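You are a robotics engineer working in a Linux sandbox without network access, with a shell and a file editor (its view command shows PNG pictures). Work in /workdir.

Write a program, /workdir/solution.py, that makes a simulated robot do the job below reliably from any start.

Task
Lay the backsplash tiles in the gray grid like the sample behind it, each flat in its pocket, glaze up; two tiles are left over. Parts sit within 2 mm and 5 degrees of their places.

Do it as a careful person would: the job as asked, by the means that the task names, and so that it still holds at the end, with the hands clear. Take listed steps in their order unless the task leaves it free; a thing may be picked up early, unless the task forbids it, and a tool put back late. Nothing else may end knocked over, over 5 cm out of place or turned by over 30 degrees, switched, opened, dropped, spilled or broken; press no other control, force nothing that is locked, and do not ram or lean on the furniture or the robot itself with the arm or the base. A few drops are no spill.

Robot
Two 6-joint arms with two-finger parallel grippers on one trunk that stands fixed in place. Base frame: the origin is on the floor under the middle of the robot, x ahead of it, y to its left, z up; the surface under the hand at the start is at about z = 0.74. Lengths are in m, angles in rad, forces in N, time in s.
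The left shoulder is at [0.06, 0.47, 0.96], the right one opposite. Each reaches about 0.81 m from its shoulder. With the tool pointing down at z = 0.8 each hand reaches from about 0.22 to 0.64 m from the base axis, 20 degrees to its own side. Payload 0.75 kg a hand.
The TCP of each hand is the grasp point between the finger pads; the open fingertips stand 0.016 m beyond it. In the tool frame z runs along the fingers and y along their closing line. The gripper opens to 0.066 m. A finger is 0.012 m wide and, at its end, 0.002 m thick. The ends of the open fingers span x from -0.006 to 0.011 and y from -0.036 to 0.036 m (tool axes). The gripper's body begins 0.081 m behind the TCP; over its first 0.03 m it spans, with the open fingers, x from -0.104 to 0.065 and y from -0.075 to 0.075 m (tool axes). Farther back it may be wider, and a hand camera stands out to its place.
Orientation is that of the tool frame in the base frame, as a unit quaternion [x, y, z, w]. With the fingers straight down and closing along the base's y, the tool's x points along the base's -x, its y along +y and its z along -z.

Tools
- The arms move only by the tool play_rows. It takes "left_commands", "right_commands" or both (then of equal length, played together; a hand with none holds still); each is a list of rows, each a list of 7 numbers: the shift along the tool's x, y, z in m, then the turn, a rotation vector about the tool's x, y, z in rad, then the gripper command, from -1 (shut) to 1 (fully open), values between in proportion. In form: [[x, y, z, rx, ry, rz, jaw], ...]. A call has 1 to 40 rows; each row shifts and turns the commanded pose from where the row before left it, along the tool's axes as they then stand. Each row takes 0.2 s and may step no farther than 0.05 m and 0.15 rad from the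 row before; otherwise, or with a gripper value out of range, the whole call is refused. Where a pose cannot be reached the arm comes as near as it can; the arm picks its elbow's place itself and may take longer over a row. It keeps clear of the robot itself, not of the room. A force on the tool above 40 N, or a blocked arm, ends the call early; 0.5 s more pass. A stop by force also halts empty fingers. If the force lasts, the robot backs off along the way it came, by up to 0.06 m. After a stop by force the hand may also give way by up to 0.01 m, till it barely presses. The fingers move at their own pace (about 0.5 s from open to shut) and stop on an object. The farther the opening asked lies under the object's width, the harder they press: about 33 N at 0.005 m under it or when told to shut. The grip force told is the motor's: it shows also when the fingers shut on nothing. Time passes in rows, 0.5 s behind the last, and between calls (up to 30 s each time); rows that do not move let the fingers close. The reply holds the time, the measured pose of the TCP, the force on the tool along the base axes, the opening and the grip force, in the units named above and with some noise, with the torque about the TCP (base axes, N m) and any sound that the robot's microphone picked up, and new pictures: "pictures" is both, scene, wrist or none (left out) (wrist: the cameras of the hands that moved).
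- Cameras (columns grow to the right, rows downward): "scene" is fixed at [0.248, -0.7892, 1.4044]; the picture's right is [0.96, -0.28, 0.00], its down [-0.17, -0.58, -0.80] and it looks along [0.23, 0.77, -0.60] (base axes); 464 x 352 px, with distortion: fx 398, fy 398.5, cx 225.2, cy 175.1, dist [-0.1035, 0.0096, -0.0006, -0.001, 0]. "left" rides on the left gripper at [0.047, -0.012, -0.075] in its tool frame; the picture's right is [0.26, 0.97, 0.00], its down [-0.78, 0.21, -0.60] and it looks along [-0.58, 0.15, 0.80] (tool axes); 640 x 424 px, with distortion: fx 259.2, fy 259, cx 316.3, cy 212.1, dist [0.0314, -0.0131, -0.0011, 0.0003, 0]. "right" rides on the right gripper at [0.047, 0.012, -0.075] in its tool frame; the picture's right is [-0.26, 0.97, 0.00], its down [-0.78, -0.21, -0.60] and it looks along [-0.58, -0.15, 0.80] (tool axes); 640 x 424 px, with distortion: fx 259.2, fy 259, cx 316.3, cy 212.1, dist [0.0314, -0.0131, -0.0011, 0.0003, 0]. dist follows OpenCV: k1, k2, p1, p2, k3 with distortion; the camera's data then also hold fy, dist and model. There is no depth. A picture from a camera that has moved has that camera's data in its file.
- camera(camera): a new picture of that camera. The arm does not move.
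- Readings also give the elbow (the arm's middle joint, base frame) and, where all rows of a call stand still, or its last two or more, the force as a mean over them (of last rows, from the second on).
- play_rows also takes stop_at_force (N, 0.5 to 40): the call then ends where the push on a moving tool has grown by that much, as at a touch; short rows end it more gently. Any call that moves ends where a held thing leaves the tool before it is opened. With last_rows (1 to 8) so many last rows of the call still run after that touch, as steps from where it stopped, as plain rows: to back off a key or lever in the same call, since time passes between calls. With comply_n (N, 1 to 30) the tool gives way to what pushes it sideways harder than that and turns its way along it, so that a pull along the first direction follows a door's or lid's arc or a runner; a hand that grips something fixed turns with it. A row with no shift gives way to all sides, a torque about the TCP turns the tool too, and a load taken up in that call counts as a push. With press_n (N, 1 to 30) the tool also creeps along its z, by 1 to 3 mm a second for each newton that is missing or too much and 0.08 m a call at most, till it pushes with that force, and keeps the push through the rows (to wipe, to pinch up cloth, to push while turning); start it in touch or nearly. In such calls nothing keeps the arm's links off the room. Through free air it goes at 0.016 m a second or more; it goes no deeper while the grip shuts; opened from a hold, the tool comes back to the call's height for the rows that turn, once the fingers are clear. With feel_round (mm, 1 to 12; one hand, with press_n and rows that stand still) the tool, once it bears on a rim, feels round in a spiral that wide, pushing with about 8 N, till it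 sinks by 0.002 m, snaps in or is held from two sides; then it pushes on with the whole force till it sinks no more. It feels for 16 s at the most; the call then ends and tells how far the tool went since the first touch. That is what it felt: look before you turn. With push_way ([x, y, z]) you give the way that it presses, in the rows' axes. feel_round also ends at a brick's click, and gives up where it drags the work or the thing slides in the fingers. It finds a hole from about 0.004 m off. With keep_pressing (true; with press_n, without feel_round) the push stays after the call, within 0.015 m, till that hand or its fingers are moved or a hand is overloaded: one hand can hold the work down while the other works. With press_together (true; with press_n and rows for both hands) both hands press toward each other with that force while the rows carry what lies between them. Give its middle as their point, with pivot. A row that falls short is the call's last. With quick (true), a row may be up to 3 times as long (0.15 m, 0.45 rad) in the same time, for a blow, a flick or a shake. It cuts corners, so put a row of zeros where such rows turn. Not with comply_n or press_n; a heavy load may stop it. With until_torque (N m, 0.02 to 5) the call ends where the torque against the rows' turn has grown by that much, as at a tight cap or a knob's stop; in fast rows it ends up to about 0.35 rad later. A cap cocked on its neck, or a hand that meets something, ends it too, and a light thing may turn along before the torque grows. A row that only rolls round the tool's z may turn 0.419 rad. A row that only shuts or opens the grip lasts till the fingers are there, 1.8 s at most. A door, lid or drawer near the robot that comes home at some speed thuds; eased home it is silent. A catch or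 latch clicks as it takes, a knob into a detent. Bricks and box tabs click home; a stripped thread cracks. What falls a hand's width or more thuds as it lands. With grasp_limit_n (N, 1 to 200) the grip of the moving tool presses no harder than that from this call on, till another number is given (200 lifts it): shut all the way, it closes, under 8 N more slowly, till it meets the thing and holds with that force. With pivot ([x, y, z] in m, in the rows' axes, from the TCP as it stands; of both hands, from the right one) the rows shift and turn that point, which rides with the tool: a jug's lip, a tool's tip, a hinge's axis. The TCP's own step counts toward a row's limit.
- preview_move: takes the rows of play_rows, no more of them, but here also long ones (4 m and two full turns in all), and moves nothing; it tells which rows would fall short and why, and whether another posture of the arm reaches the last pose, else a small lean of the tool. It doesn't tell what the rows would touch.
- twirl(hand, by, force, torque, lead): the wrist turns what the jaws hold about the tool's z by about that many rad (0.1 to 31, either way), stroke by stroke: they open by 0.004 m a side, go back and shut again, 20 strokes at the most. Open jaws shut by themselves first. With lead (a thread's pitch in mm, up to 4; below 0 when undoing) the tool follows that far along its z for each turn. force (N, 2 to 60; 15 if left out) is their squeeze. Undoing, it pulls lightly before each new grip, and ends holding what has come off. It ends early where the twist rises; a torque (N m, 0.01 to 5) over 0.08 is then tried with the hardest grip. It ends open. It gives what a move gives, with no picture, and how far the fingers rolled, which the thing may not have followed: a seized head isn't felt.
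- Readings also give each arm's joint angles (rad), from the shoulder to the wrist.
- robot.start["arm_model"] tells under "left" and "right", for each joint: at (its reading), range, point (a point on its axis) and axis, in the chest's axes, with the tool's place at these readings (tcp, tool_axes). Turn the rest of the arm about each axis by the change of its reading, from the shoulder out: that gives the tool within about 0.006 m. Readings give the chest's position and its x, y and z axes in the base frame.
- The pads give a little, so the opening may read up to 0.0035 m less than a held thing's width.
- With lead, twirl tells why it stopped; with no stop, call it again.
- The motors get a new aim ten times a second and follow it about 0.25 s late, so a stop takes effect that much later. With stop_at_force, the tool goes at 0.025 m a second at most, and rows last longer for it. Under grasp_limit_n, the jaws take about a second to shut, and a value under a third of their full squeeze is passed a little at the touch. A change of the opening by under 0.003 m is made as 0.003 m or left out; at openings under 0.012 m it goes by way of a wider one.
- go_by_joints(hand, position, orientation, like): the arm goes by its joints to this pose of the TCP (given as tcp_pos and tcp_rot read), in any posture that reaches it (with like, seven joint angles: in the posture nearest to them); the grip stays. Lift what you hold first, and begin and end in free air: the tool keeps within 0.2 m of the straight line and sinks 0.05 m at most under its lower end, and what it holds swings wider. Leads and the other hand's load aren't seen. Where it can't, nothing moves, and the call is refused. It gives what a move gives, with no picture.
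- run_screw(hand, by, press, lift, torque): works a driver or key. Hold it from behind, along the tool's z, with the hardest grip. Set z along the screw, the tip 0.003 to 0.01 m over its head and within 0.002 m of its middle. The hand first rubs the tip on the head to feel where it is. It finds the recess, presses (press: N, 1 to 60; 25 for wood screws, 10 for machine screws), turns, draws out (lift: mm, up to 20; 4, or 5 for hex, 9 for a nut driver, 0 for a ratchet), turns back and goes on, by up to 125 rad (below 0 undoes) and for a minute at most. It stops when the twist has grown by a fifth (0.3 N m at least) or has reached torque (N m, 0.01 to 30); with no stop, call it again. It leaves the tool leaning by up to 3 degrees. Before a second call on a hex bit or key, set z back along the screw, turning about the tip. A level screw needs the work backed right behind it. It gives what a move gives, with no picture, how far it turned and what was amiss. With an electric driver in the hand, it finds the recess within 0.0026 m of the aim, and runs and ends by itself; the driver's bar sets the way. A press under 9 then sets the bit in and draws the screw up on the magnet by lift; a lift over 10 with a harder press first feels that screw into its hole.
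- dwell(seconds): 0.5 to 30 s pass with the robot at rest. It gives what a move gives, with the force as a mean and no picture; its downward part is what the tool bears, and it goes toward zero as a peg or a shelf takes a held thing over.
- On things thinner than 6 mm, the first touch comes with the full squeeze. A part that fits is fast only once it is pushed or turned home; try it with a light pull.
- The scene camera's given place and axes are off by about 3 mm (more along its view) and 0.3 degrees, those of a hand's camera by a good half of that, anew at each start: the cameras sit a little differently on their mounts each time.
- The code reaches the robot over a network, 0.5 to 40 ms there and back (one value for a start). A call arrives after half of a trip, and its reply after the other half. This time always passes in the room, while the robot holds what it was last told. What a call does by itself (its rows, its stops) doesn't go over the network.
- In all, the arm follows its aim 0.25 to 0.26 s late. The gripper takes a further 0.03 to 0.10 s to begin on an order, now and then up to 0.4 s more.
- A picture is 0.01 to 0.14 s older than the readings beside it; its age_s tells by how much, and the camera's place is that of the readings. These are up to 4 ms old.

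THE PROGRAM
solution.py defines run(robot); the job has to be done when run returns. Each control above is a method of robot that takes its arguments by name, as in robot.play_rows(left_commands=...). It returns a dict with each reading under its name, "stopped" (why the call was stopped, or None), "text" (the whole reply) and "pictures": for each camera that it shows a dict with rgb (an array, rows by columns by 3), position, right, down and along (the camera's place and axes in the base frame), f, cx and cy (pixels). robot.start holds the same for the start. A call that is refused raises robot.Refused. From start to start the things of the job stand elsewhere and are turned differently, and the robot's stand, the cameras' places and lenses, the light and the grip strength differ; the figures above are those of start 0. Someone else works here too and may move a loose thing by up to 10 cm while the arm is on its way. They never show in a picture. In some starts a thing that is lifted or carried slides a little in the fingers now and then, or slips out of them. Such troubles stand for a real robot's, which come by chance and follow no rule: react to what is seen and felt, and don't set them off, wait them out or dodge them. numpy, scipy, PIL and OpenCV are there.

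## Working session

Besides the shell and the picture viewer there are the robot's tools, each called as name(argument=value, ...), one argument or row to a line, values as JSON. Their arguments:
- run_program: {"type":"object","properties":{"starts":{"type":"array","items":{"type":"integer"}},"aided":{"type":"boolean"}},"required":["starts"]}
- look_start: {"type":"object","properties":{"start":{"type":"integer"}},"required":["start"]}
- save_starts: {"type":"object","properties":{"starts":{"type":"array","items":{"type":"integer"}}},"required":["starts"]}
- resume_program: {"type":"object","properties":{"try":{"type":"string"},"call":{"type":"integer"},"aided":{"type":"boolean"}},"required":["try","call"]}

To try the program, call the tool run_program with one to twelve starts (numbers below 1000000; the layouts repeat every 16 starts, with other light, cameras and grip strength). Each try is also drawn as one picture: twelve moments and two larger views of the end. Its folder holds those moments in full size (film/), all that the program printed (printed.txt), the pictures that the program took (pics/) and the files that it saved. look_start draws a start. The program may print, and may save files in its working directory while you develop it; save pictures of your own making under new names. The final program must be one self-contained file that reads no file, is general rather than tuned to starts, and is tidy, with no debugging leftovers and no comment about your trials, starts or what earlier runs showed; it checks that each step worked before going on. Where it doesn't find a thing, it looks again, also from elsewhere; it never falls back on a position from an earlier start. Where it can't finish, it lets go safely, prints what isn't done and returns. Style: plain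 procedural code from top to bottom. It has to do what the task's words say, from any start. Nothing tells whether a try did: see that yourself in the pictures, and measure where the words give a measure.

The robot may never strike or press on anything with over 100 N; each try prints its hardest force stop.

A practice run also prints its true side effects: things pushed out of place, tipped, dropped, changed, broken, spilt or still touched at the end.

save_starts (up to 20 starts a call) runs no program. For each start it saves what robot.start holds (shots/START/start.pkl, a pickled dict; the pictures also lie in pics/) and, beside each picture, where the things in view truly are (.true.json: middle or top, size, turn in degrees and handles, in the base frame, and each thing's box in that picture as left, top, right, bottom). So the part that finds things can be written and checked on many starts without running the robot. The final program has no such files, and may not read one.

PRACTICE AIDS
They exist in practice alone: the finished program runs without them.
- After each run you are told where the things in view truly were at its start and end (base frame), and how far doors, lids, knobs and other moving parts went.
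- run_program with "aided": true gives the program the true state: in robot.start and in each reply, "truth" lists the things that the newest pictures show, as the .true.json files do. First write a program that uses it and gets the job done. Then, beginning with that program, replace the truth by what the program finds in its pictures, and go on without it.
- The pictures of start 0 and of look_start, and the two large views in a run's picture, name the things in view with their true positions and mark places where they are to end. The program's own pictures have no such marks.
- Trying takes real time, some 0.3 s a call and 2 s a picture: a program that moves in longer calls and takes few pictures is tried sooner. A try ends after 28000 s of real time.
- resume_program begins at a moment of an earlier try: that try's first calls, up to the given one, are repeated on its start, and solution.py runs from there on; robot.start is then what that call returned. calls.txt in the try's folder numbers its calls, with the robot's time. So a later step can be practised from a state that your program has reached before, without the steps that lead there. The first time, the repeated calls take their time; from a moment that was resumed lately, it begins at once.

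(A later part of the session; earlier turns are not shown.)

View /workdir/dev/m.png

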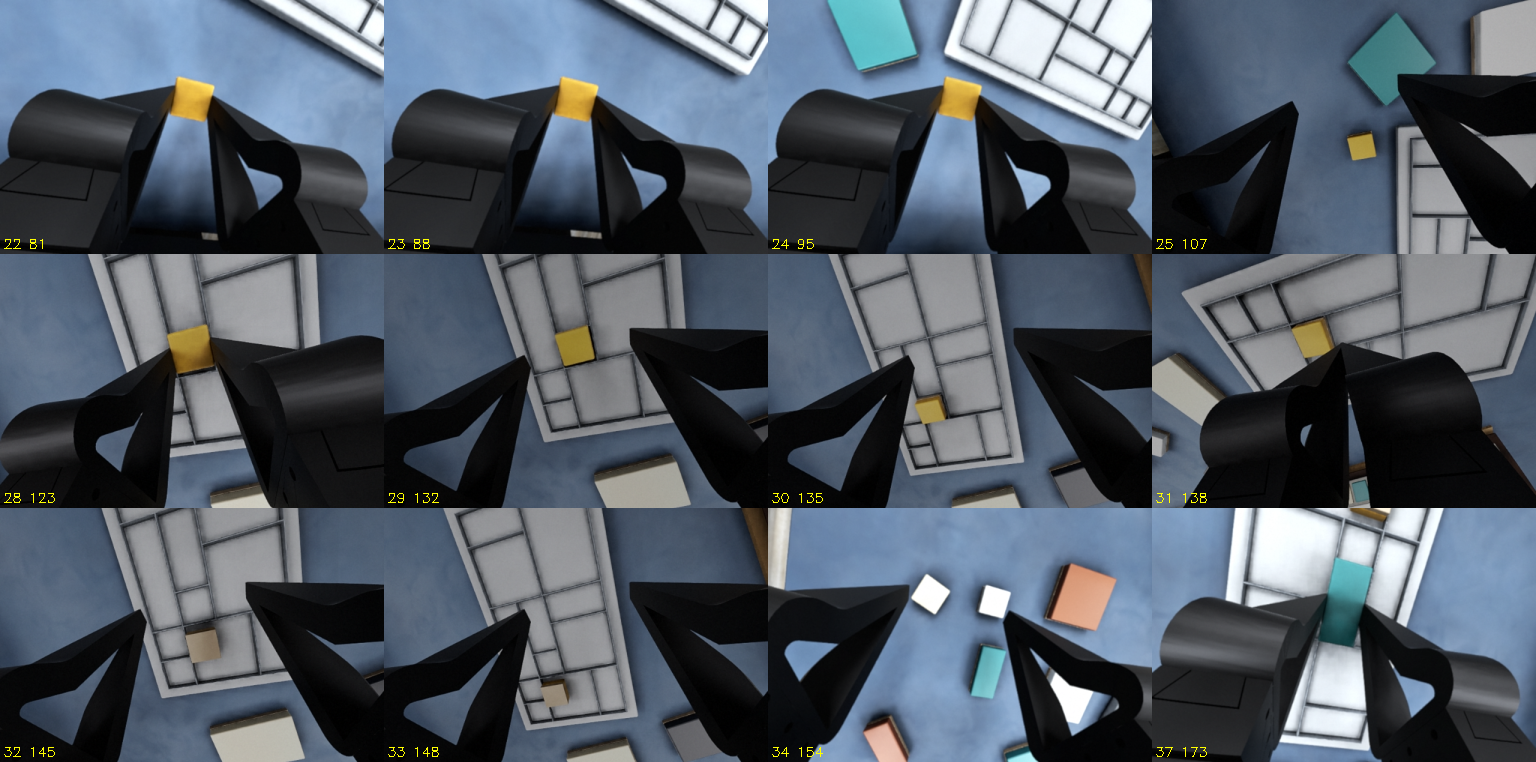

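```bash
cd /workdir; ls; ls src dev runs; wc -l src/*.py; cat src/a_base.py src/c_arm.py
```

```text
__pycache__
dev
pics
runs
shots
solution.py
src
src_old
start0
dev:
S.py
a.png
an1.py
an2.py
an3.py
b.png
c1.png
c2.png
c3.png
calls.py
camerr.py
crop.py
dbg.py
e2.py
e3.py
e4.py
e5.py
e6.py
e7.py
e8.py
exphead.py
fake.py
final.sh
fing.py
fit1.py
fmask.py
fmask2.py
kfit.py
kfit2.py
kin.py
lib.py
m.png
m2.png
mk.sh
mont.py
ov.py
prof.png
prof.py
reach.py
resid.py
sc0.png
sc1.png
sc2.png
sc3.png
show.py
startposes.pkl
summ.py
t1.py
t10.py
t2.py
t3.py
t4.py
t5.py
t6.py
t7.py
t8.py
t9.py
tr_004_start0.pkl
tr_004_start12.pkl
track.py
tri.py
vis.py
x.py
xhead.py

runs:
002_start1
003_start0
004_start0
004_start12
005_start12
006_start12
007_start12
008_start12
009_start12
010_start12
011_start1
012_start9
013_start4
013_start9

src:
a_base.py
b_vision.py
c_arm.py
d_plan.py
e_survey.py
f_work.py
g_run.py
  125 src/a_base.py
  449 src/b_vision.py
  253 src/c_arm.py
  220 src/d_plan.py
  201 src/e_survey.py
  396 src/f_work.py
   66 src/g_run.py
 1710 total
"""Lay the backsplash tiles in the grid like the sample."""
import cv2
import numpy as np
from scipy.optimize import least_squares, linear_sum_assignment
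from scipy.spatial.transform import Rotation

# ---------------------------------------------------------------- the work
TABLE = 0.74
THICK = 0.012                       # of a tile, and of the grid's board
FLOOR = TABLE + THICK               # the pockets' floor
RIB = 0.004                         # the ribs' height
PITCH, GROUT = 0.028, 0.003
BOARD = np.array([0.124, 0.068])    # half sizes of the grid
# The grid's pockets: column, row (0 is the sample's top row), width and height in cells.
POCKETS = [(0, 0, 3, 2), (3, 0, 1, 2), (4, 0, 2, 2), (6, 0, 2, 1), (6, 1, 2, 2), (0, 2, 1, 2),
           (1, 2, 2, 2), (3, 2, 2, 1), (5, 2, 1, 1), (3, 3, 3, 1), (6, 3, 1, 1), (7, 3, 1, 1)]
SPARE = 2                           # tiles that are left over
SAMPLE_MIDDLE, SAMPLE_SLOPE = 0.069, np.radians(60)     # its mosaic's middle above the table, and its slope

# ---------------------------------------------------------------- the robot
SIDE = {"left": 1, "right": -1}
UPPER, OFFSET, FORE, HAND = 0.3, 0.06, 0.3, 0.1997
LOW = np.array([-3.054, -1.815, 0.035, -3.054, -1.833, -3.054])
HIGH = np.array([3.054, 1.2217, 3.107, 3.054, 2.199, 3.054])
FLANGE = np.array([[0, 0, 1], [0, 1, 0], [-1, 0, 0.0]])
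OPEN = 0.066
# One finger in the tool frame, y from its pad: two convex hulls, and three straight edges of its outline.
FINGER = [np.array([[10.8, 0, 16.6], [10.8, 1.2, 16.6], [1.5, 0, 16.2], [21, 5, -38], [21, 21, -38],
                    [-35, 12, -64], [-20, 5, -48], [10, 34, -64]]) / 1000,
          np.array([[28, 4, -40], [26, 34, -42], [31, 5, -54], [33, 21, -53], [25, 3.5, -64], [27, 21, -62],
                    [0, 6, -68], [0, 30, -66], [-10, 9, -50]]) / 1000]
FINGER_EDGES = np.array([[[8.73, 1.85, 16.18], [14.55, 13.42, -12.0], [1000, 1000, 0]],
                         [[8.5, 0.12, 16.53], [3.4, 0.02, 16.32], [0, -1000, 0]],
                         [[-1.8, 0.18, 13.77], [-10.72, 2.54, -12.0], [0, -1000, 0]]]) / 1000
TIP = np.array([[0.0015, 0, 0.0162], [0.0108, 0, 0.0166]])     # the two corners of a fingertip


# ---------------------------------------------------------------- geometry
SIDES = np.array([[1.0, 0, 0], [0, 1, 0], [-1, 0, 0], [0, -1, 0]])      # a rectangle's outward normals


def rx(a):
    return np.array([[1, 0, 0], [0, np.cos(a), -np.sin(a)], [0, np.sin(a), np.cos(a)]])


def ry(a):
    return np.array([[np.cos(a), 0, np.sin(a)], [0, 1, 0], [-np.sin(a), 0, np.cos(a)]])


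def rz(a):
    return np.array([[np.cos(a), -np.sin(a), 0], [np.sin(a), np.cos(a), 0], [0, 0, 1]])


def pose(R=np.eye(3), p=(0, 0, 0)):
    T = np.eye(4)
    T[:3, :3], T[:3, 3] = R, p
    return T


def flat(x, y, yaw, z):
    return pose(rz(yaw), (x, y, z))


def yaw_of(T):
    return np.arctan2(T[1, 0], T[0, 0])


def on_table(T, z):
    return flat(T[0, 3], T[1, 3], yaw_of(T), z)


def raised(T, dz):
    return pose(p=(0, 0, dz)) @ T


def inv(T):
    return pose(T[:3, :3].T, -T[:3, :3].T @ T[:3, 3])


def carry(T, points):
    return points @ T[:3, :3].T + T[:3, 3]


def twist(x):
    """The pose for a shift and a rotation vector."""
    return pose(cv2.Rodrigues(np.array(x[3:], float))[0], x[:3])


def untwist(T):
    return np.r_[T[:3, 3], Rotation.from_matrix(T[:3, :3]).as_rotvec()]


def wrap(a, period=2 * np.pi):
    return (a + period / 2) % period - period / 2


def leaning(heading, tilt):
    """The tool's axes with its x toward heading and the fingers leaning that way by tilt."""
    return rz(heading) @ ry(-tilt) @ np.diag([1.0, -1, -1])


def shoulder(hand):
    return np.array([0.06, 0.47 * SIDE[hand], 0.96])


def forward(hand, q):
    s = SIDE[hand]
    upper = rz(-s * q[0]) @ ry(q[1])
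    fore = upper @ ry(q[2] - np.pi / 2)
    R = fore @ rx(-s * q[3]) @ ry(q[4]) @ rx(-s * q[5]) @ FLANGE
    return pose(R, shoulder(hand) + upper @ [OFFSET, 0, UPPER] + FORE * fore[:, 0] + HAND * R[:, 2])


def inverse(hand, T, near=None):
    """Joint angles for a tool pose. Beyond reach they are those of the stretched arm, outside the limits."""
    s = SIDE[hand]
    w = T[:3, 3] - HAND * T[:3, 2] - shoulder(hand)
    turn, r, d, link = np.arctan2(w[1], w[0]), np.hypot(w[0], w[1]), np.linalg.norm(w), np.hypot(OFFSET, UPPER)
    rise = np.arctan2(w[2], r) + np.arccos(min(1.0, (link ** 2 + d ** 2 - FORE ** 2) / (2 * link * d)))
    lift = np.arctan2(UPPER, OFFSET) - rise
    dip = -np.arctan2(w[2] - link * np.sin(rise), r - link * np.cos(rise))
    M = (rz(turn) @ ry(dip)).T @ T[:3, :3] @ FLANGE.T
    q = np.array([-s * turn, lift, dip - lift + np.pi / 2, -s * np.arctan2(M[1, 0], -M[2, 0]),
                  np.arccos(np.clip(M[0, 0], -1, 1)), -s * np.arctan2(M[0, 1], M[0, 2])])
    return q if near is None else near + wrap(q - near)


# ---------------------------------------------------------------- the arms
# A joint rests within a band of friction round its aim plus its sag: it stops short whichever way it came.
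BAND = np.array([6.5, 15, 10, 3, 2, 5]) / 1000
JITTER = np.array([1.2, 1.8, 2.2, 1.3, 1.8, 1.3]) / 1000      # scatter of a joint that is moved
SHOULDER_JOINT = np.array([0, 1.0, 0, 0, 0, 0])


def read_pose(reply, hand):
    return pose(Rotation.from_quat(reply[hand + "_tcp_rot"]).as_matrix(), reply[hand + "_tcp_pos"])


def take_readings(job, reply):
    for hand, arm in job["arms"].items():
        joints = np.delete(reply[hand + "_joint angles"], 2)
        arm["q"] = inverse(hand, read_pose(reply, hand), joints)
        arm["width"] = reply[hand + "_grip_width"]
        arm["squeeze"] = reply[hand + "_gripper_force"]
    job["reply"] = reply


def new_arm(start, hand):
    nominal = inv(read_pose(start, hand)) @ camera_pose(start["pictures"][hand])
    return dict(hand=hand, jaw=1.0, aim=None, offsets=np.zeros(6), camera=nominal, mount=nominal, nominal=nominal,
                lag={1: -BAND.copy(), -1: BAND.copy()}, load=0.0, held=None)


def camera_at(arm, q=None):
    return forward(arm["hand"], (arm["q"] if q is None else q) + arm["offsets"]) @ arm["camera"]


def tool_at(arm, q=None):
    """Where the fingers truly are at these readings."""
    return camera_at(arm, q) @ inv(arm["mount"])


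def joints_for(arm, T, near=None):
    near = None if near is None else near + arm["offsets"]
    return inverse(arm["hand"], T @ arm["mount"] @ inv(arm["camera"]), near) - arm["offsets"]


def sag(arm, q):
    """How far the joints hang from their aims under the weight of the arm and its load."""
    upper = OFFSET * np.cos(q[1]) + UPPER * np.sin(q[1])
    fore = FORE * np.sin(q[1] + q[2])
    T = forward(arm["hand"], q)
    turn = -SIDE[arm["hand"]] * q[0]
    out = HAND * (T[0, 2] * np.cos(turn) + T[1, 2] * np.sin(turn))
    weight = 9.81 * arm["load"]
    elbow = 10.5 * fore + 2.6 * out + weight * (fore + out)
    return np.array([0, 0.00315 * (elbow + (18.1 + weight) * upper), 0.0033 * elbow, 0, 0, 0])


def play(job, arm, aims, rest=2):
    """Lead the motors through these aims, a row each."""
    rows = []
    for aim in aims:
        step = untwist(inv(forward(arm["hand"], arm["aim"])) @ forward(arm["hand"], aim))
        rows.append([*step.tolist(), arm["jaw"]])
        arm["aim"] = aim
    rows += [[0, 0, 0, 0, 0, 0, arm["jaw"]]] * rest
    while rows:
        part, rows = rows[:40], rows[40:]
        reply = job["robot"].play_rows(**{arm["hand"] + "_commands": part})
        take_readings(job, reply)
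        trace_call(arm, part)  #dbg
        if reply["stopped"]:
            print("The", arm["hand"], "arm was stopped:", reply["stopped"])
            set_aim(job, arm, aim_for(arm, arm["q"] - [0, 0.01, 0, 0, 0, 0], -SHOULDER_JOINT))
            return False
    return True


def set_aim(job, arm, aim):
    """Give the motors this very aim, by the joints. Only in free air."""
    T = forward(arm["hand"], aim)
    try:
        take_readings(job, job["robot"].go_by_joints(hand=arm["hand"], position=T[:3, 3].tolist(),
                                                     orientation=Rotation.from_matrix(T[:3, :3]).as_quat().tolist(),
                                                     like=np.insert(aim, 2, 0).tolist()))
        arm["aim"] = aim
    except job["robot"].Refused as refusal:
        print("The", arm["hand"], "arm could not go by its joints:", refusal)
        arm["aim"] = arm["q"]


def fine_steps(arm, route, pace):
    """Aims along a route of joint angles, near enough to each other to be rows."""
    aims = []
    for a, b in zip(route, route[1:]):
        count = 1
        while True:
            part = [a + (b - a) * i / count for i in range(count + 1)]
            poses = [forward(arm["hand"], q) for q in part]
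            steps = np.array([untwist(inv(A) @ B) for A, B in zip(poses, poses[1:])])
            if np.linalg.norm(steps[:, :3], axis=1).max() <= pace and np.linalg.norm(steps[:, 3:], axis=1).max() < 0.145:
                break
            count += 1
        aims += part[1:]
    return aims


def aim_for(arm, q, way):
    """The aim that brings the joints to q when they move this way (0: it holds them there)."""
    lag = np.where(way > 0, arm["lag"][1], np.where(way < 0, arm["lag"][-1], (arm["lag"][1] + arm["lag"][-1]) / 2))
    return np.clip(q - sag(arm, q) - lag, LOW, HIGH)


def learn_lag(arm, way, gain):
    seen = arm["q"] - arm["aim"] - sag(arm, arm["q"])
    for sign, lag in arm["lag"].items():
        lag += gain * (way == sign) * np.clip(seen - lag, -0.01, 0.01)
        lag[:] = np.clip(lag, -sign * BAND - 0.02, -sign * BAND + 0.02)


def follow(job, arm, route, pace=0.03, learn=0.3):
    """Move along a route of joint angles, making up for sag and friction."""
    aims, last, way = [arm["aim"]], arm["q"], np.zeros(6)
    for q in route:
        way = np.where(abs(q - last) > 0.002, np.sign(q - last), 0)
        aims.append(aim_for(arm, q, way))
        last = q
    done = play(job, arm, fine_steps(arm, aims, pace))
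    if done:
        learn_lag(arm, way, learn)
    return done


def straight(arm, T, start=None, step=0.015):
    """The route of joint angles along a straight line to the tool pose T."""
    q = arm["q"] if start is None else start
    A = tool_at(arm, q)
    turn = untwist(inv(A) @ T)[3:]
    count = int(max(1, np.ceil(np.linalg.norm(T[:3, 3] - A[:3, 3]) / step), np.ceil(np.linalg.norm(turn) / 0.12)))
    route = []
    for part in np.arange(1, count + 1) / count:
        R = A[:3, :3] @ twist(np.r_[0, 0, 0, turn * part])[:3, :3]
        q = joints_for(arm, pose(R, A[:3, 3] + (T[:3, 3] - A[:3, 3]) * part), q)
        route.append(q)
    return route


def miss(arm, part, target, q=None):
    """Shift and turn, in the target's axes, still wanted of a frame that rides on the tool."""
    return -untwist(inv(target) @ tool_at(arm, q) @ part)


def settle(job, arm, part, target, allowed, slope=(0, 0), tries=8):
    """Bring a frame that rides on the tool to the target, within what is allowed of each shift and turn.

    An error in height is taken along the slope. The last bit is left to the wrist where it can do it,
    since the large joints move in coarser steps."""
    def error(q):
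        wanted = miss(arm, part, target, q)
        return (wanted - wanted[2] * np.r_[slope, 0, 0, 0, 0]) / allowed

    for n in range(tries):
        now = error(arm["q"])
        if abs(now).max() < 1 + 0.1 * max(0, n - 3):
            trace("settled", n, now * allowed * 1000)  #dbg
            return True
        J = np.stack([(now - error(arm["q"] + 1e-5 * e)) / 1e-5 for e in np.eye(6)], 1)
        choices = []
        for large in np.ndindex(2, 2, 2):
            A = J * np.r_[large, 1, 1, 1]
            step = np.linalg.solve(A.T @ A + 100 * np.eye(6), A.T @ now)
            choices.append((((now - A @ step) ** 2).sum() + ((A * JITTER) ** 2).sum(), step))
        step = min(choices, key=lambda choice: choice[0])[1]
        way = np.where(abs(step) > 0.0005, np.sign(step), 0)
        if not play(job, arm, fine_steps(arm, [arm["aim"], aim_for(arm, arm["q"] + step, way)], 0.03), rest=1):
            return False
        learn_lag(arm, way, 0.4)
    trace("unsettled", error(arm["q"]) * allowed * 1000)  #dbg
    return abs(error(arm["q"])).max() < 2


def sinking(arm, part):
    """How a frame on the tool moves in its own axes for each radian of the shoulder joint."""
    return untwist(inv(tool_at(arm) @ part) @ tool_at(arm, arm["q"] + 1e-4 * SHOULDER_JOINT) @ part)[:3] / 1e-4


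def sink(job, arm, part, height):
    """Lower a frame on the tool to this height by the shoulder alone, while friction holds the other joints."""
    for share in (0.7, 1, 1):
        left = (tool_at(arm) @ part)[2, 3] - height
        if left < 0.0005:
            return True
        q = arm["q"] + SHOULDER_JOINT * share * left / abs(sinking(arm, part)[2])
        aim = aim_for(arm, q, SHOULDER_JOINT)
        if share == 1 and arm["aim"][1] > aim[1] - (q - arm["q"])[1]:
            aim[1] = min(arm["aim"][1] + (q - arm["q"])[1], aim[1] + 0.004)
        if not play(job, arm, fine_steps(arm, [arm["aim"], aim], 0.008), rest=1):
            return False
    return (tool_at(arm) @ part)[2, 3] - height < 0.001


def relax(job, arm):
    """Put the aims amid the friction, so that the arm neither creeps nor presses."""
    return play(job, arm, fine_steps(arm, [arm["aim"], aim_for(arm, arm["q"], np.zeros(6))], 0.03), rest=0)


def set_opening(job, arm, opening, rest=2):
    arm["jaw"] = float(np.clip(2 * opening / OPEN - 1, -1, 1))
    return play(job, arm, [], rest=rest)


def look(job, arm):
    """A new picture from this hand's camera, with the camera's true place."""
    picture = job["robot"].camera(camera=arm["hand"])["pictures"][arm["hand"]]
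    view = make_view(picture, arm["mount"], arm["width"])
    view["q"] = inverse(arm["hand"], camera_pose(picture) @ inv(arm["nominal"]), arm["q"])
    view["pose"] = camera_at(arm, view["q"])
    return view


# ---------------------------------------------------------------- calibration
def calibrate(job):
    """Find each arm's joint offsets and camera place, and the grid's places, from the sightings of the grid."""
    arms, sightings = list(job["arms"].values()), job["sightings"]
    known = np.array([[*G[:2, 3], yaw_of(G)] for G in job["places"]]).ravel()
    first = np.concatenate([np.r_[arm["offsets"], untwist(inv(arm["mount"]) @ arm["camera"])] for arm in arms] + [known])
    spread = np.tile([0.015, 0.02, 0.02, 0.05, 0.05, 0.05] + [0.0007] * 3 + [0.003] * 3, 2)

    def adopt(x):
        for arm, own in zip(arms, x[:24].reshape(2, 12)):
            arm["offsets"], arm["camera"] = own[:6], arm["mount"] @ twist(own[6:])
        job["places"] = [flat(*place, FLOOR) for place in x[24:].reshape(-1, 3)]
        job["grid"] = job["places"][-1]

    def misfit(x):
        adopt(x)
        return np.concatenate([s["weight"] @ untwist(inv(s["pose"]) @ inv(camera_at(s["arm"], s["q"])) @ job["places"][s["place"]])
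                               for s in sightings] + [x[:24] / spread, x[24:] - known])

    result = least_squares(misfit, first, loss="soft_l1", f_scale=2, x_scale=np.r_[spread, known * 0 + 0.01], max_nfev=15)
    return np.linalg.norm(misfit(result.x)[:6 * len(sightings)].reshape(-1, 6), axis=1)


def note_sighting(job, arm, view, fit):
    scatter = np.linalg.inv(fit["sharp"] + np.eye(6)) + np.diag([0.0004] * 3 + [0.0015] * 3) ** 2
    job["sightings"].append(dict(arm=arm, q=view["q"], pose=fit["pose"], place=len(job["places"]) - 1,
                                 weight=np.linalg.inv(np.linalg.cholesky(scatter))))


def find_grid(job, view, guess, span, turn, covers=()):
    """The best fit of the grid within span and turn (degrees) of a guess in the room, or None."""
    shades = {tile["pocket"]: tile["shade"] for tile in job["tiles"] if tile["laid"]}
    turns = np.radians(np.arange(-turn, turn + 1, 4))
    fits = [fit_grid(view, T, [0.03] * 3 + [0.15] * 3, (10, 8, 6, 6, 4, 4, 3, 2, 2, 2), list(shades), covers)
            for T in search_grid(view, inv(view["pose"]) @ guess, span, turns, 3 if turn < 30 else 6, shades)]
    best = max(fits, key=lambda fit: fit["count"])
    return best if best["count"] > 100 and best["share"] > 0.68 else None
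```

```bash
cd /workdir; cat src/b_vision.py
```

```text
# ---------------------------------------------------------------- pictures
def camera_pose(picture):
    axes = np.array([picture["right"], picture["down"], picture["along"]]).T
    return pose(Rotation.from_matrix(axes).as_matrix(), picture["position"])


def project(view, points):
    """Pixels of points given in the camera's frame."""
    z = np.maximum(points[..., 2], 0.002)
    x, y = np.clip(points[..., 0] / z, -9, 9), np.clip(points[..., 1] / z, -9, 9)
    k1, k2, p1, p2, k3 = view["dist"]
    r2 = np.minimum(x * x + y * y, 2.6)
    gain = 1 + r2 * (k1 + r2 * (k2 + r2 * k3))
    return np.stack([view["f"] * (x * gain + 2 * p1 * x * y + p2 * (r2 + 2 * x * x)) + view["cx"],
                     view["fy"] * (y * gain + p1 * (r2 + 2 * y * y) + 2 * p2 * x * y) + view["cy"]], -1)


def sample(image, pixels, how=cv2.INTER_LINEAR):
    shape = pixels.shape[:-1]
    grid = np.clip(pixels, -1e4, 1e4).astype(np.float32).reshape(-1, shape[-1], 2)
    return cv2.remap(image, grid, None, how, borderMode=cv2.BORDER_CONSTANT).reshape(shape + image.shape[2:])


def make_view(picture, mount=None, width=0.0):
    """A picture, with each pixel's distance from the fingers and the frame."""
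    view = {key: picture[key] for key in ("f", "fy", "cx", "cy", "dist")}
    view["colour"] = picture["rgb"].astype(np.float32)
    view["gray"] = view["colour"].mean(2)
    view["vivid"] = view["colour"] @ np.float32([[0.33, -1, -0.5], [0.33, 0, 1], [0.33, 1, -0.5]])
    free = np.ones(view["gray"].shape, np.uint8)
    free[[0, -1]] = free[:, [0, -1]] = 0
    for hull in FINGER if mount is not None else []:
        for side in (-1, 1):
            pixels = project(view, carry(inv(mount), (hull + [0, width / 2, 0]) * [1, side, 1]))
            cv2.fillConvexPoly(free, cv2.convexHull(pixels.round().astype(np.int32)), 0)
    view["free"] = cv2.distanceTransform(free, cv2.DIST_L2, 3)
    return view


def edges_in_picture(view, T, points, along, across):
    """Edge points of a model at T in the camera's frame: their pixels, tangents and normals."""
    seen = carry(T, points)
    pixel = project(view, seen)
    tangent = project(view, carry(T, points + along * 1e-3)) - pixel
    tangent /= np.linalg.norm(tangent, axis=1, keepdims=True) + 1e-9
    normal = tangent[:, ::-1] * [1, -1]
    normal *= np.where(((project(view, carry(T, points + across * 1e-3)) - pixel) * normal).sum(1) < 0, -1, 1)[:, None]
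    return seen, pixel, tangent, normal


def profiles(image, pixel, tangent, normal, reach):
    """The image across each edge point, every half pixel from -reach to reach."""
    steps = np.arange(-reach, reach + 0.01, 0.5)
    line = pixel[:, None] + steps[None, :, None] * normal[:, None]
    return sum(sample(image, line + k * tangent[:, None], cv2.INTER_CUBIC) for k in range(-2, 3)) / 5


def rises(image, pixel, tangent, normal, reach):
    """By how much the image gets brighter along each normal, every half pixel from -reach to reach."""
    profile = profiles(image, pixel, tangent, normal, reach + 1)
    return profile[:, 4:] - profile[:, :-4]


def peaks(response, reach):
    """Place and height of the peak in each row that lies within reach of its middle, near ones preferred."""
    steps = (np.arange(response.shape[1]) - response.shape[1] // 2) / 2
    peak = (response[:, 1:-1] >= response[:, :-2]) & (response[:, 1:-1] >= response[:, 2:]) & (abs(steps[1:-1]) <= reach)
    i = 1 + np.argmax((response * np.exp(-0.5 * (steps / reach) ** 2))[:, 1:-1] * peak, 1)
    rows = np.arange(len(response))
    a, b, c = response[rows, i - 1], response[rows, i], response[rows, i + 1]
    return steps[i] + 0.5 * np.clip(0.5 * (a - c) / np.minimum(a - 2 * b + c, -1e-6), -1, 1), b * peak[rows, i - 1]


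def pixel_shifts(view, T, points, normal):
    """How far edge points move along their normals for a twist of the model in its own frame."""
    seen = carry(T, points)
    push = np.stack([((project(view, seen + e * 1e-5) - project(view, seen - e * 1e-5)) * normal).sum(1) / 2e-5
                     for e in T[:3, :3].T], 1)
    return np.hstack([push, np.cross(points, push)])


def vote(J, response, spread):
    """The twist within twice the spread that puts the most edge points on edges."""
    pull = np.sqrt(np.mean(J ** 2, 0)) * spread
    counts = np.clip((2.5 * pull).astype(int), 0, 12)
    while np.prod(2 * counts + 1) > 20000:
        counts[counts.argmax()] -= 1
    trials = np.stack(np.meshgrid(*[np.arange(-n, n + 1) * 2 / max(n, 1) for n in counts]), -1).reshape(-1, len(counts))
    response = np.pad(cv2.GaussianBlur(np.clip(response, 0, 1), (7, 1), 1.2), ((0, 0), (1, 1)))
    thin = slice(0, None, 1 + len(J) // 250)
    columns = np.clip(np.float32(2 * trials) @ np.float32(J[thin] * spread).T + response.shape[1] / 2, 0, response.shape[1] - 1)
    score = response[thin][np.arange(columns.shape[1]), columns.astype(np.int16)].sum(1)
    return trials[np.argmax(score * (1 - 0.01 * (trials ** 2).sum(1)))] * spread


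def fit_edges(measure, T, spread, reaches, search=None):
    """Move a model from T till its edges lie on those that measure(T, reach) shows.

    spread tells how far it may be from T, and ends with the spreads of any further unknowns of the model.
    search, in pixels, adds a first vote of all edges together. Returns the pose, the share and number of
    edge points that agree, and how sharply they fix the pose."""
    expected, spread = T, np.asarray(spread, float)
    prior, failed = np.diag(1 / spread ** 2), dict(pose=T, share=0.0, count=0, sharp=np.zeros((6, 6)))
    if search:
        J, response, weight = measure(T, search)
        if len(J) < 8:
            return failed
        T = T @ twist(vote(J[:, :6], np.clip(response, 0, 1) * weight[:, None], spread[:6]))
    for reach in reaches:
        J, response, weight = measure(T, np.ceil(reach) + 1)
        if len(J) < 8:
            return failed
        offset, height = peaks(response, reach)
        strength = np.clip(height, 0, 1) * (height > 0.25) * weight
        back, step = np.r_[untwist(inv(T) @ expected), 0 * spread[6:]], 0 * spread
        for scale in (2 * reach, reach / 2, reach / 2, reach / 3, reach / 3):
            trust = 4 * strength / (1 + ((offset - J @ step) / scale) ** 2) ** 2
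            sharp = J.T @ (J * trust[:, None])
            step = np.linalg.solve(sharp + prior, J.T @ (trust * offset) + prior @ back)
        T = T @ twist(step[:6])
    agree = (strength > 0) & (abs(offset - J @ step) < 0.8)
    return dict(pose=T, share=weight[agree].sum() / weight.sum(), count=agree.sum(), sharp=sharp[:6, :6] / 4, agree=agree)


def hidden(eye, points, tiles, margin=0.0008):
    """Which points lie behind tiles, given as (pose of the top's middle, half sizes)."""
    out = np.zeros(len(points), bool)
    for T, half in tiles:
        start, ends = carry(inv(T), eye), carry(inv(T), points)
        way = np.where(abs(ends - start) < 1e-9, 1e-9, ends - start)
        a = (np.r_[-half - margin, -THICK] - start) / way
        b = (np.r_[half + margin, margin] - start) / way
        out |= np.minimum(a, b).max(1) < np.minimum(np.maximum(a, b).min(1), 1)
    return out


def fit_mount(views, nominal):
    """Where the camera truly sits on the hand, from the outline of the open fingers."""
    parts = np.linspace(0.05, 1, 8)[:, None]
    lines = [np.vstack([edge[:2] + [0, OPEN / 2, 0], edge[2]]) * [1, side, 1]
             for edge in FINGER_EDGES for side in (-1, 1)]
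    points = np.vstack([a + parts * (b - a) for a, b, _ in lines])
    along = np.vstack([0 * parts + (b - a) / np.linalg.norm(b - a) for a, b, _ in lines])
    across = np.vstack([0 * parts + out for _, _, out in lines])
    image = np.log(np.mean([view["gray"] for view in views], 0) + 40)

    def measure(T, reach):
        _, pixel, tangent, normal = edges_in_picture(views[0], T, points, along, across)
        return (pixel_shifts(views[0], T, points, normal), rises(image, pixel, tangent, normal, reach) / 0.5,
                np.full(len(points), 2.5))

    fit = fit_edges(measure, inv(nominal), [0.002] * 3 + [0.003] * 3, (16, 12, 8, 5, 3, 2, 2))
    return inv(fit["pose"]) if fit["share"] > 0.6 else None


# ---------------------------------------------------------------- seeing the grid
def half_size(shape):
    return (np.array(shape) * PITCH - GROUT) / 2


def seat(k):
    """A tile in pocket k: its top's middle in the grid's frame (origin amid the floor), and its half sizes."""
    column, row, width, height = POCKETS[k]
    return pose(p=((column + width / 2 - 4) * PITCH, (2 - row - height / 2) * PITCH, THICK)), half_size((width, height))


def cell_owners():
    """The pocket that each cell belongs to, with a border of -1."""
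    owner = np.full((10, 6), -1)
    for k, (column, row, width, height) in enumerate(POCKETS):
        owner[column + 1:column + width + 1, row + 1:row + height + 1] = k
    return owner


def rib_points(parts):
    """Points on the ribs in the grid's frame, at these parts of each cell's side, and the ribs' directions."""
    owner, found = cell_owners(), []
    for column in range(9):
        for row in range(5):
            for part in parts:
                if owner[column, row + 1] != owner[column + 1, row + 1]:
                    found.append([column - 4, 2 - row - part, 0, 0, 1, 0])
                if owner[column + 1, row] != owner[column + 1, row + 1]:
                    found.append([column + part - 4, 2 - row, 0, 1, 0, 0])
    found = np.array(found, float)
    return found[:, :3] * PITCH, found[:, 3:]


RIB_POINTS, RIB_WAYS = rib_points((0.2, 0.4, 0.6, 0.8))
RIB_SECTION = np.array([[-1, 0], [1, 0], [-1, 2], [1, 2], [-0.2, 4], [0.2, 4]]) / 1000


def grid_edges(eye):
    """The edges of the ribs and of the board as seen from eye: points, directions, bright sides, weights.

    A rib seen aslant is a dark band. Seen from near and right above, it is faint but for its bright ridge."""
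    across = np.cross(RIB_WAYS, [0, 0, 1.0])
    corners = RIB_POINTS[:, None] + RIB_SECTION[:, :1] * across[:, None] + RIB_SECTION[:, 1:] * [0, 0, 1.0]
    bearing = ((corners - eye) * across[:, None]).sum(2) / (eye[2] - corners[..., 2])
    each, distance = np.arange(len(corners)), np.linalg.norm(RIB_POINTS - eye, axis=1)
    steep = (abs(bearing[:, 4]) < 0.4) & (distance < 0.2)
    parts = []
    for side, outermost in ((across, bearing.argmax(1)), (-across, bearing.argmin(1))):
        slant = ((eye - RIB_POINTS) * side).sum(1) / eye[2]
        shade = np.interp(slant, [-0.3, -0.05, 0.05, 0.2, 0.45, 1.3], [-0.1, 0.3, 0.28, 0, -0.15, -0.3]) / 1000
        weight = np.where(steep, np.where(slant > 0.15, 0.5, 0.15), 1)
        parts.append((corners[each, outermost] + side * shade[:, None], RIB_WAYS, side, weight))
        ridge = steep & (slant > -0.15)
        points = RIB_POINTS + [0, 0, RIB] + side * (0.0001 + distance[:, None] / 400)
        parts.append((points[ridge], RIB_WAYS[ridge], -side[ridge], np.full(ridge.sum(), 0.5)))
    for out in SIDES:
        way = np.cross(out, [0, 0, 1.0])
        length, reach = abs(way[:2]) @ BOARD, abs(out[:2]) @ BOARD
        places = np.arange(0.005 - length, length - 0.004, 0.005)[:, None]
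        slant = max(0, (reach - eye @ out) / eye[2])
        points = out * (reach - 0.0008 * (1 + slant - np.hypot(1, slant))) + places * way
        parts.append((points, 0 * places + way, 0 * places - out, np.full(len(places), 1.0 if slant else 0.25)))
    return [np.concatenate(part) for part in zip(*parts)]


def fit_grid(view, T, spread, reaches, laid=(), covers=(), search=None):
    """The grid's pose in the camera's frame, from its ribs, its outline and the tiles laid in it.

    covers are other tiles that may hide it, in the camera's frame too."""
    def measure(T, reach):
        tiles = [(T @ seat(k)[0], seat(k)[1]) for k in laid]
        points, along, bright, weight = grid_edges(inv(T)[:3, 3])
        seen, pixel, tangent, normal = edges_in_picture(view, T, points, along, bright)
        ok = (sample(view["free"], pixel) > 5) & (seen[:, 2] > 0.02) & ~hidden(np.zeros(3), seen, [*covers, *tiles], 0.0015)
        if not ok.any():
            return [], [], []
        parts = [(pixel_shifts(view, T, points[ok], normal[ok]),
                  rises(view["gray"], pixel[ok], tangent[ok], normal[ok], reach) / 40, weight[ok])]
        for k, tile in zip(laid, tiles):
            J, response, _ = glaze_edges(view, *tile, reach, covers)
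            J[:, 3:6] += np.cross(seat(k)[0][:3, 3], J[:, :3])
            parts.append((J[:, :6], response, np.full(len(J), 0.15)))
        return [np.concatenate(part) for part in zip(*parts)]

    return fit_edges(measure, T, spread, reaches, search)


def from_above(view, T, xs, ys):
    """The picture laid out on the plane z = 0 of the frame T, and where it shows that plane."""
    X, Y = np.meshgrid(xs, ys)
    seen = carry(T, np.stack([X, Y, 0 * X], -1))
    pixel = project(view, seen)
    return sample(view["colour"], pixel), (sample(view["free"], pixel) > 5) & (seen[..., 2] > 0.02)


def search_grid(view, T, span, turns, count, shades, cell=0.0025):
    """The likeliest poses of the grid within span of T, turned by one of the turns.

    shades tells how pale the filled pockets are."""
    X, Y = np.meshgrid(np.arange(-0.14, 0.14, cell / 4), np.arange(-0.085, 0.085, cell / 4))
    pattern = ((abs(X) < BOARD[0]) & (abs(Y) < BOARD[1])).astype(np.float32)
    for point, way in zip(RIB_POINTS, RIB_WAYS):
        pattern[(abs(X - point[0]) < 0.0015 + way[0] * 0.0042) & (abs(Y - point[1]) < 0.0015 + way[1] * 0.0042)] = 0.3
    for k, shade in shades.items():
        middle, half = seat(k)
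        pattern[(abs(X - middle[0, 3]) < half[0]) & (abs(Y - middle[1, 3]) < half[1])] = shade
    pattern = cv2.GaussianBlur(cv2.resize(pattern, None, fx=0.25, fy=0.25, interpolation=cv2.INTER_AREA), (0, 0), 1)
    pattern -= pattern.mean()
    ones, found = np.ones_like(pattern), []

    def match(a, b):
        return cv2.matchTemplate(a, b, cv2.TM_CCORR)

    for turn in turns:
        frame = T @ pose(rz(turn))
        colour, shown = from_above(view, frame, np.arange(-0.14 - span, 0.14 + span, cell),
                                   np.arange(-0.085 - span, 0.085 + span, cell))
        shown = shown.astype(np.float32)
        image = shown * cv2.GaussianBlur(colour.min(2) * shown / 255, (0, 0), 1) / (cv2.GaussianBlur(shown, (0, 0), 1) + 1e-6)
        n, light, model = match(shown, ones) + 1, match(image, ones), match(shown, pattern)
        scatter = (np.maximum(match(image ** 2, ones) - light ** 2 / n, 0.01)
                   * np.maximum(match(shown, pattern ** 2) - model ** 2 / n, 0.01))
        score = (match(image, pattern) - light * model / n) / np.sqrt(scatter) * (n / pattern.size) ** 0.25
        row, column = np.unravel_index(score.argmax(), score.shape)
        found.append((score.max(), frame @ pose(p=(column * cell - span, row * cell - span, 0))))
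    return [T for _, T in sorted(found, key=lambda entry: -entry[0])[:count]]


# ---------------------------------------------------------------- seeing tiles
INSET = 0.0005          # the glaze ends this far inside a tile's sides
ROUNDING = 0.001        # of its edges
SHAPES = [(1, 1), (2, 1), (2, 2), (3, 1), (3, 2)]


def hues(colour):
    """Blue against red, and green against both: these stay the same in light and shade."""
    r, g, b = np.moveaxis(np.log(colour + 8), -1, 0)
    return np.stack([b - r, 2 * g - r - b], -1)


def looks(colour, table):
    """Hues and brightness beside the table's in the same picture: alike for all cameras."""
    return np.r_[hues(colour) - hues(table), 0.6 * np.log((colour.mean() + 8) / (table.mean() + 8))]


def tile_edges(eye, half):
    """The outline of a tile's top as seen from eye: points, directions, outward normals, sides."""
    points, along, outward, sides = [], [], [], []
    for side, out in enumerate(SIDES):
        way = np.cross(out, [0, 0, 1.0])
        length, reach = abs(way[:2]) @ half - 0.003, abs(out[:2]) @ half - INSET - ROUNDING
        parts = np.linspace(-length, length, int(6 + 200 * length))[:, None]
        rim = min(np.arctan2(eye[2], reach - eye @ out), 1.2)
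        points.append(out * (reach + ROUNDING * np.sin(rim)) + parts * way + [0, 0, ROUNDING * (np.cos(rim) - 1)])
        along.append(0 * parts + way)
        outward.append(0 * parts + out)
        sides += [side] * len(parts)
    return np.vstack(points), np.vstack(along), np.vstack(outward), np.array(sides)


def glaze_edges(view, T, half, reach, others=()):
    """Where the glaze of a tile at T in the camera's frame ends, round its outline.

    Besides the twist, the outline may swell: it seems wider or narrower by the glaze and the light."""
    points, along, outward, sides = tile_edges(inv(T)[:3, 3], half)
    seen, pixel, tangent, normal = edges_in_picture(view, T, points, along, outward)
    ok = (sample(view["free"], pixel) > 4) & (seen[:, 2] > 0.02) & ~hidden(np.zeros(3), seen, others)
    if not ok.any():
        return np.zeros((0, 7)), np.zeros((0, int(4 * reach) + 1)), sides[ok]
    profile = profiles(view["vivid"], pixel[ok], tangent[ok], normal[ok], reach + 3)
    slope = np.linalg.norm(profile[:, 8:-4] - profile[:, 4:-8], axis=2)
    strayed = np.maximum.accumulate(np.linalg.norm(profile - profile[:, :2].mean(1, keepdims=True), axis=2), 1)
    J = pixel_shifts(view, T, points[ok], normal[ok])
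    return (np.c_[J, (J[:, :3] * outward[ok]).sum(1)], slope / 26 / (1 + (strayed[:, 2:-10] / 35) ** 2), sides[ok])


def fit_tile(views, T, half, spread, reaches=(3, 2, 2), search=None, others=()):
    """A tile's pose in the room from one or more views, with the share of each side that is seen where it should be."""
    last = {}

    def measure(T, reach):
        parts = [glaze_edges(view, inv(view["pose"]) @ T, half, reach,
                             [(inv(view["pose"]) @ place, size) for place, size in others]) for view in views]
        J, response, last["sides"] = [np.concatenate(part) for part in zip(*parts)]
        return J, response, np.ones(len(J))

    fit = fit_edges(measure, T, [*spread, 0.00012], reaches, search)
    fit["sides"] = np.zeros(4)
    if fit["count"]:
        full = np.bincount(tile_edges(np.ones(3), half)[3])
        fit["sides"] = np.bincount(last["sides"][fit["agree"]], minlength=4) / full / len(views)
    return fit


def glaze_colour(view, T, half):
    """The middle colour of a tile's top, or None where too little of it is seen."""
    X, Y = np.meshgrid(*[np.linspace(-0.7 * size, 0.7 * size, 7) for size in half])
    pixel = project(view, carry(inv(view["pose"]) @ T, np.stack([X, Y, 0 * X], -1)))
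    shown = sample(view["free"], pixel) > 3
    return np.median(sample(view["colour"], pixel)[shown], 0) if shown.sum() > 12 else None


def side_tint(view, T, half, table):
    """The hues of the glaze on a tile's sides, summed by their widths in pixels, and that sum of widths.

    Pale glazes differ there even where their tops are washed out."""
    eye, total = (inv(T) @ view["pose"])[:3, 3], np.zeros(3)
    for out in SIDES:
        way = np.cross(out, [0, 0, 1.0])
        middle = out * (abs(out[:2]) @ half) - [0, 0, 0.004]
        width = 0.006 * view["f"] * ((eye - middle) @ out) / ((eye - middle) ** 2).sum()
        pixel = project(view, carry(inv(view["pose"]) @ T, middle + np.linspace(-0.6, 0.6, 11)[:, None] * way * (abs(way[:2]) @ half)))
        if width > 1.4 and (sample(view["free"], pixel) > 3).all():
            total += width * np.r_[hues(np.median(sample(view["colour"], pixel), 0)) - hues(table), 1]
    return total


def table_colour(view):
    """The table's colour in this picture: the commonest of its bluish hues."""
    colour = cv2.blur(view["colour"], (5, 5))[::4, ::4][view["free"][::4, ::4] > 5]
    colour = colour[(colour.mean(1) > 50) & (colour[:, 2] > 1.15 * colour[:, 0]) & (colour[:, 2] > 1.05 * colour[:, 1])]
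    return np.median(colour[colour.mean(1) >= np.median(colour.mean(1))], 0) if len(colour) > 50 else None


def loose_tiles(view, cell=0.001):
    """Tiles that lie free on the table and are seen whole."""
    table, eye = table_colour(view), view["pose"][:3, 3]
    if table is None:
        return []
    span = min(0.38, 2 * (eye[2] - TABLE))
    xs, ys = [np.arange(max(at - span, low), at + span, cell) for at, low in zip(eye + 0.05 * view["pose"][:3, 2], (0.15, -1))]
    solid = True
    for z in (TABLE + 0.001, FLOOR):
        colour, shown = from_above(view, inv(view["pose"]) @ pose(p=(0, 0, z)), xs, ys)
        solid = solid & (np.linalg.norm(hues(cv2.blur(colour, (3, 3))) - hues(table), axis=2) > 0.22) & shown
    solid = cv2.morphologyEx(solid.astype(np.uint8), cv2.MORPH_OPEN, np.ones((7, 7)))
    found = []
    for outline in cv2.findContours(solid, cv2.RETR_EXTERNAL, cv2.CHAIN_APPROX_NONE)[0]:
        (column, row), sizes, angle = cv2.minAreaRect(outline)
        yaw = np.radians(angle + 90 * (sizes[1] > sizes[0]))
        sizes = np.sort(sizes)[::-1] * cell
        half = min(map(half_size, SHAPES), key=lambda half: abs(2 * half - sizes).max())
        if abs(2 * half - sizes).max() > 0.011:
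            continue
        T = flat(xs[0] + column * cell, ys[0] + row * cell, yaw, FLOOR)
        fit = fit_tile([view], T, half, [0.003, 0.003, 0.002, 0.005, 0.005, 0.1], (4, 3, 2, 2))
        colour = glaze_colour(view, fit["pose"], half)
        if fit["sides"].min() > 0.25 and fit["share"] > 0.6 and colour is not None:
            found.append(dict(pose=on_table(fit["pose"], FLOOR), half=half, looks=looks(colour, table),
                              tint=side_tint(view, fit["pose"], half, table), shade=colour.min() / 255,
                              weight=fit["share"] / ((T[:3, 3] - eye) ** 2).sum()))
    return found


# ---------------------------------------------------------------- seeing the sample
def mosaic_of(stand):
    return stand @ pose(rx(SAMPLE_SLOPE), (0, 0, SAMPLE_MIDDLE))


def find_sample(view):
    """The sample's stand: where the picture is even within each tile of the mosaic and differs between them."""
    columns, rows = [part.ravel() for part in np.meshgrid(np.arange(0.27, 8, 0.5), np.arange(0.27, 4, 0.5))]
    member = np.eye(len(POCKETS), dtype=np.float32)[cell_owners()[columns.astype(int) + 1, rows.astype(int) + 1]]
    points = np.stack([columns - 4, 2 - rows, 0 * rows], 1) * PITCH
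    image, eye = cv2.blur(view["colour"], (3, 3)), inv(view["pose"])
    best, spans = (0, 0.72, 0, -np.pi / 2), (0.17, 0.24, 0.65)
    for cell, turn in ((0.01, 0.13), (0.003, 0.04), (0.001, 0.015)):
        X, Y = np.meshgrid(*[at + np.arange(-span, span + 1e-6, cell) for at, span in zip(best[1:3], spans)])
        shifts = np.stack([X.ravel(), Y.ravel(), 0 * X.ravel()], 1) @ eye[:3, :3].T
        found = []
        for yaw in best[3] + np.arange(-spans[2], spans[2] + 1e-6, turn):
            pixel = project(view, (carry(eye @ mosaic_of(flat(0, 0, yaw, TABLE)), points) + shifts[:, None]).astype(np.float32))
            shown = (sample(view["free"], pixel) > 3).astype(np.float32)
            colour = sample(image, pixel).transpose(2, 0, 1) * shown
            count, squares = shown.sum(1) + 1e-3, (colour ** 2).sum((0, 2))
            within = squares - ((colour @ member) ** 2 / (shown @ member + 1e-3)).sum((0, 2))
            overall = squares - (colour.sum(2) ** 2).sum(0) / count
            score = (overall / count + 200) / (within / count + 200) * (count > 0.6 * len(points))
            found.append((score.max(), X.ravel()[score.argmax()], Y.ravel()[score.argmax()], yaw))
        best, spans = max(found), (2 * cell, 2 * cell, 2 * turn)
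    return flat(*best[1:], TABLE) if best[0] > 20 else None


def sample_colours(view, stand):
    """The sample's tiles that this view shows, by pocket: their looks, and whether they are washed out."""
    table, found = table_colour(view), {}
    for k in range(len(POCKETS)):
        middle, half = seat(k)
        colour = glaze_colour(view, mosaic_of(stand) @ raised(middle, -THICK), half * 0.8)
        if colour is not None and table is not None:
            found[k] = looks(colour, table), colour.min() > 240
    return found
```

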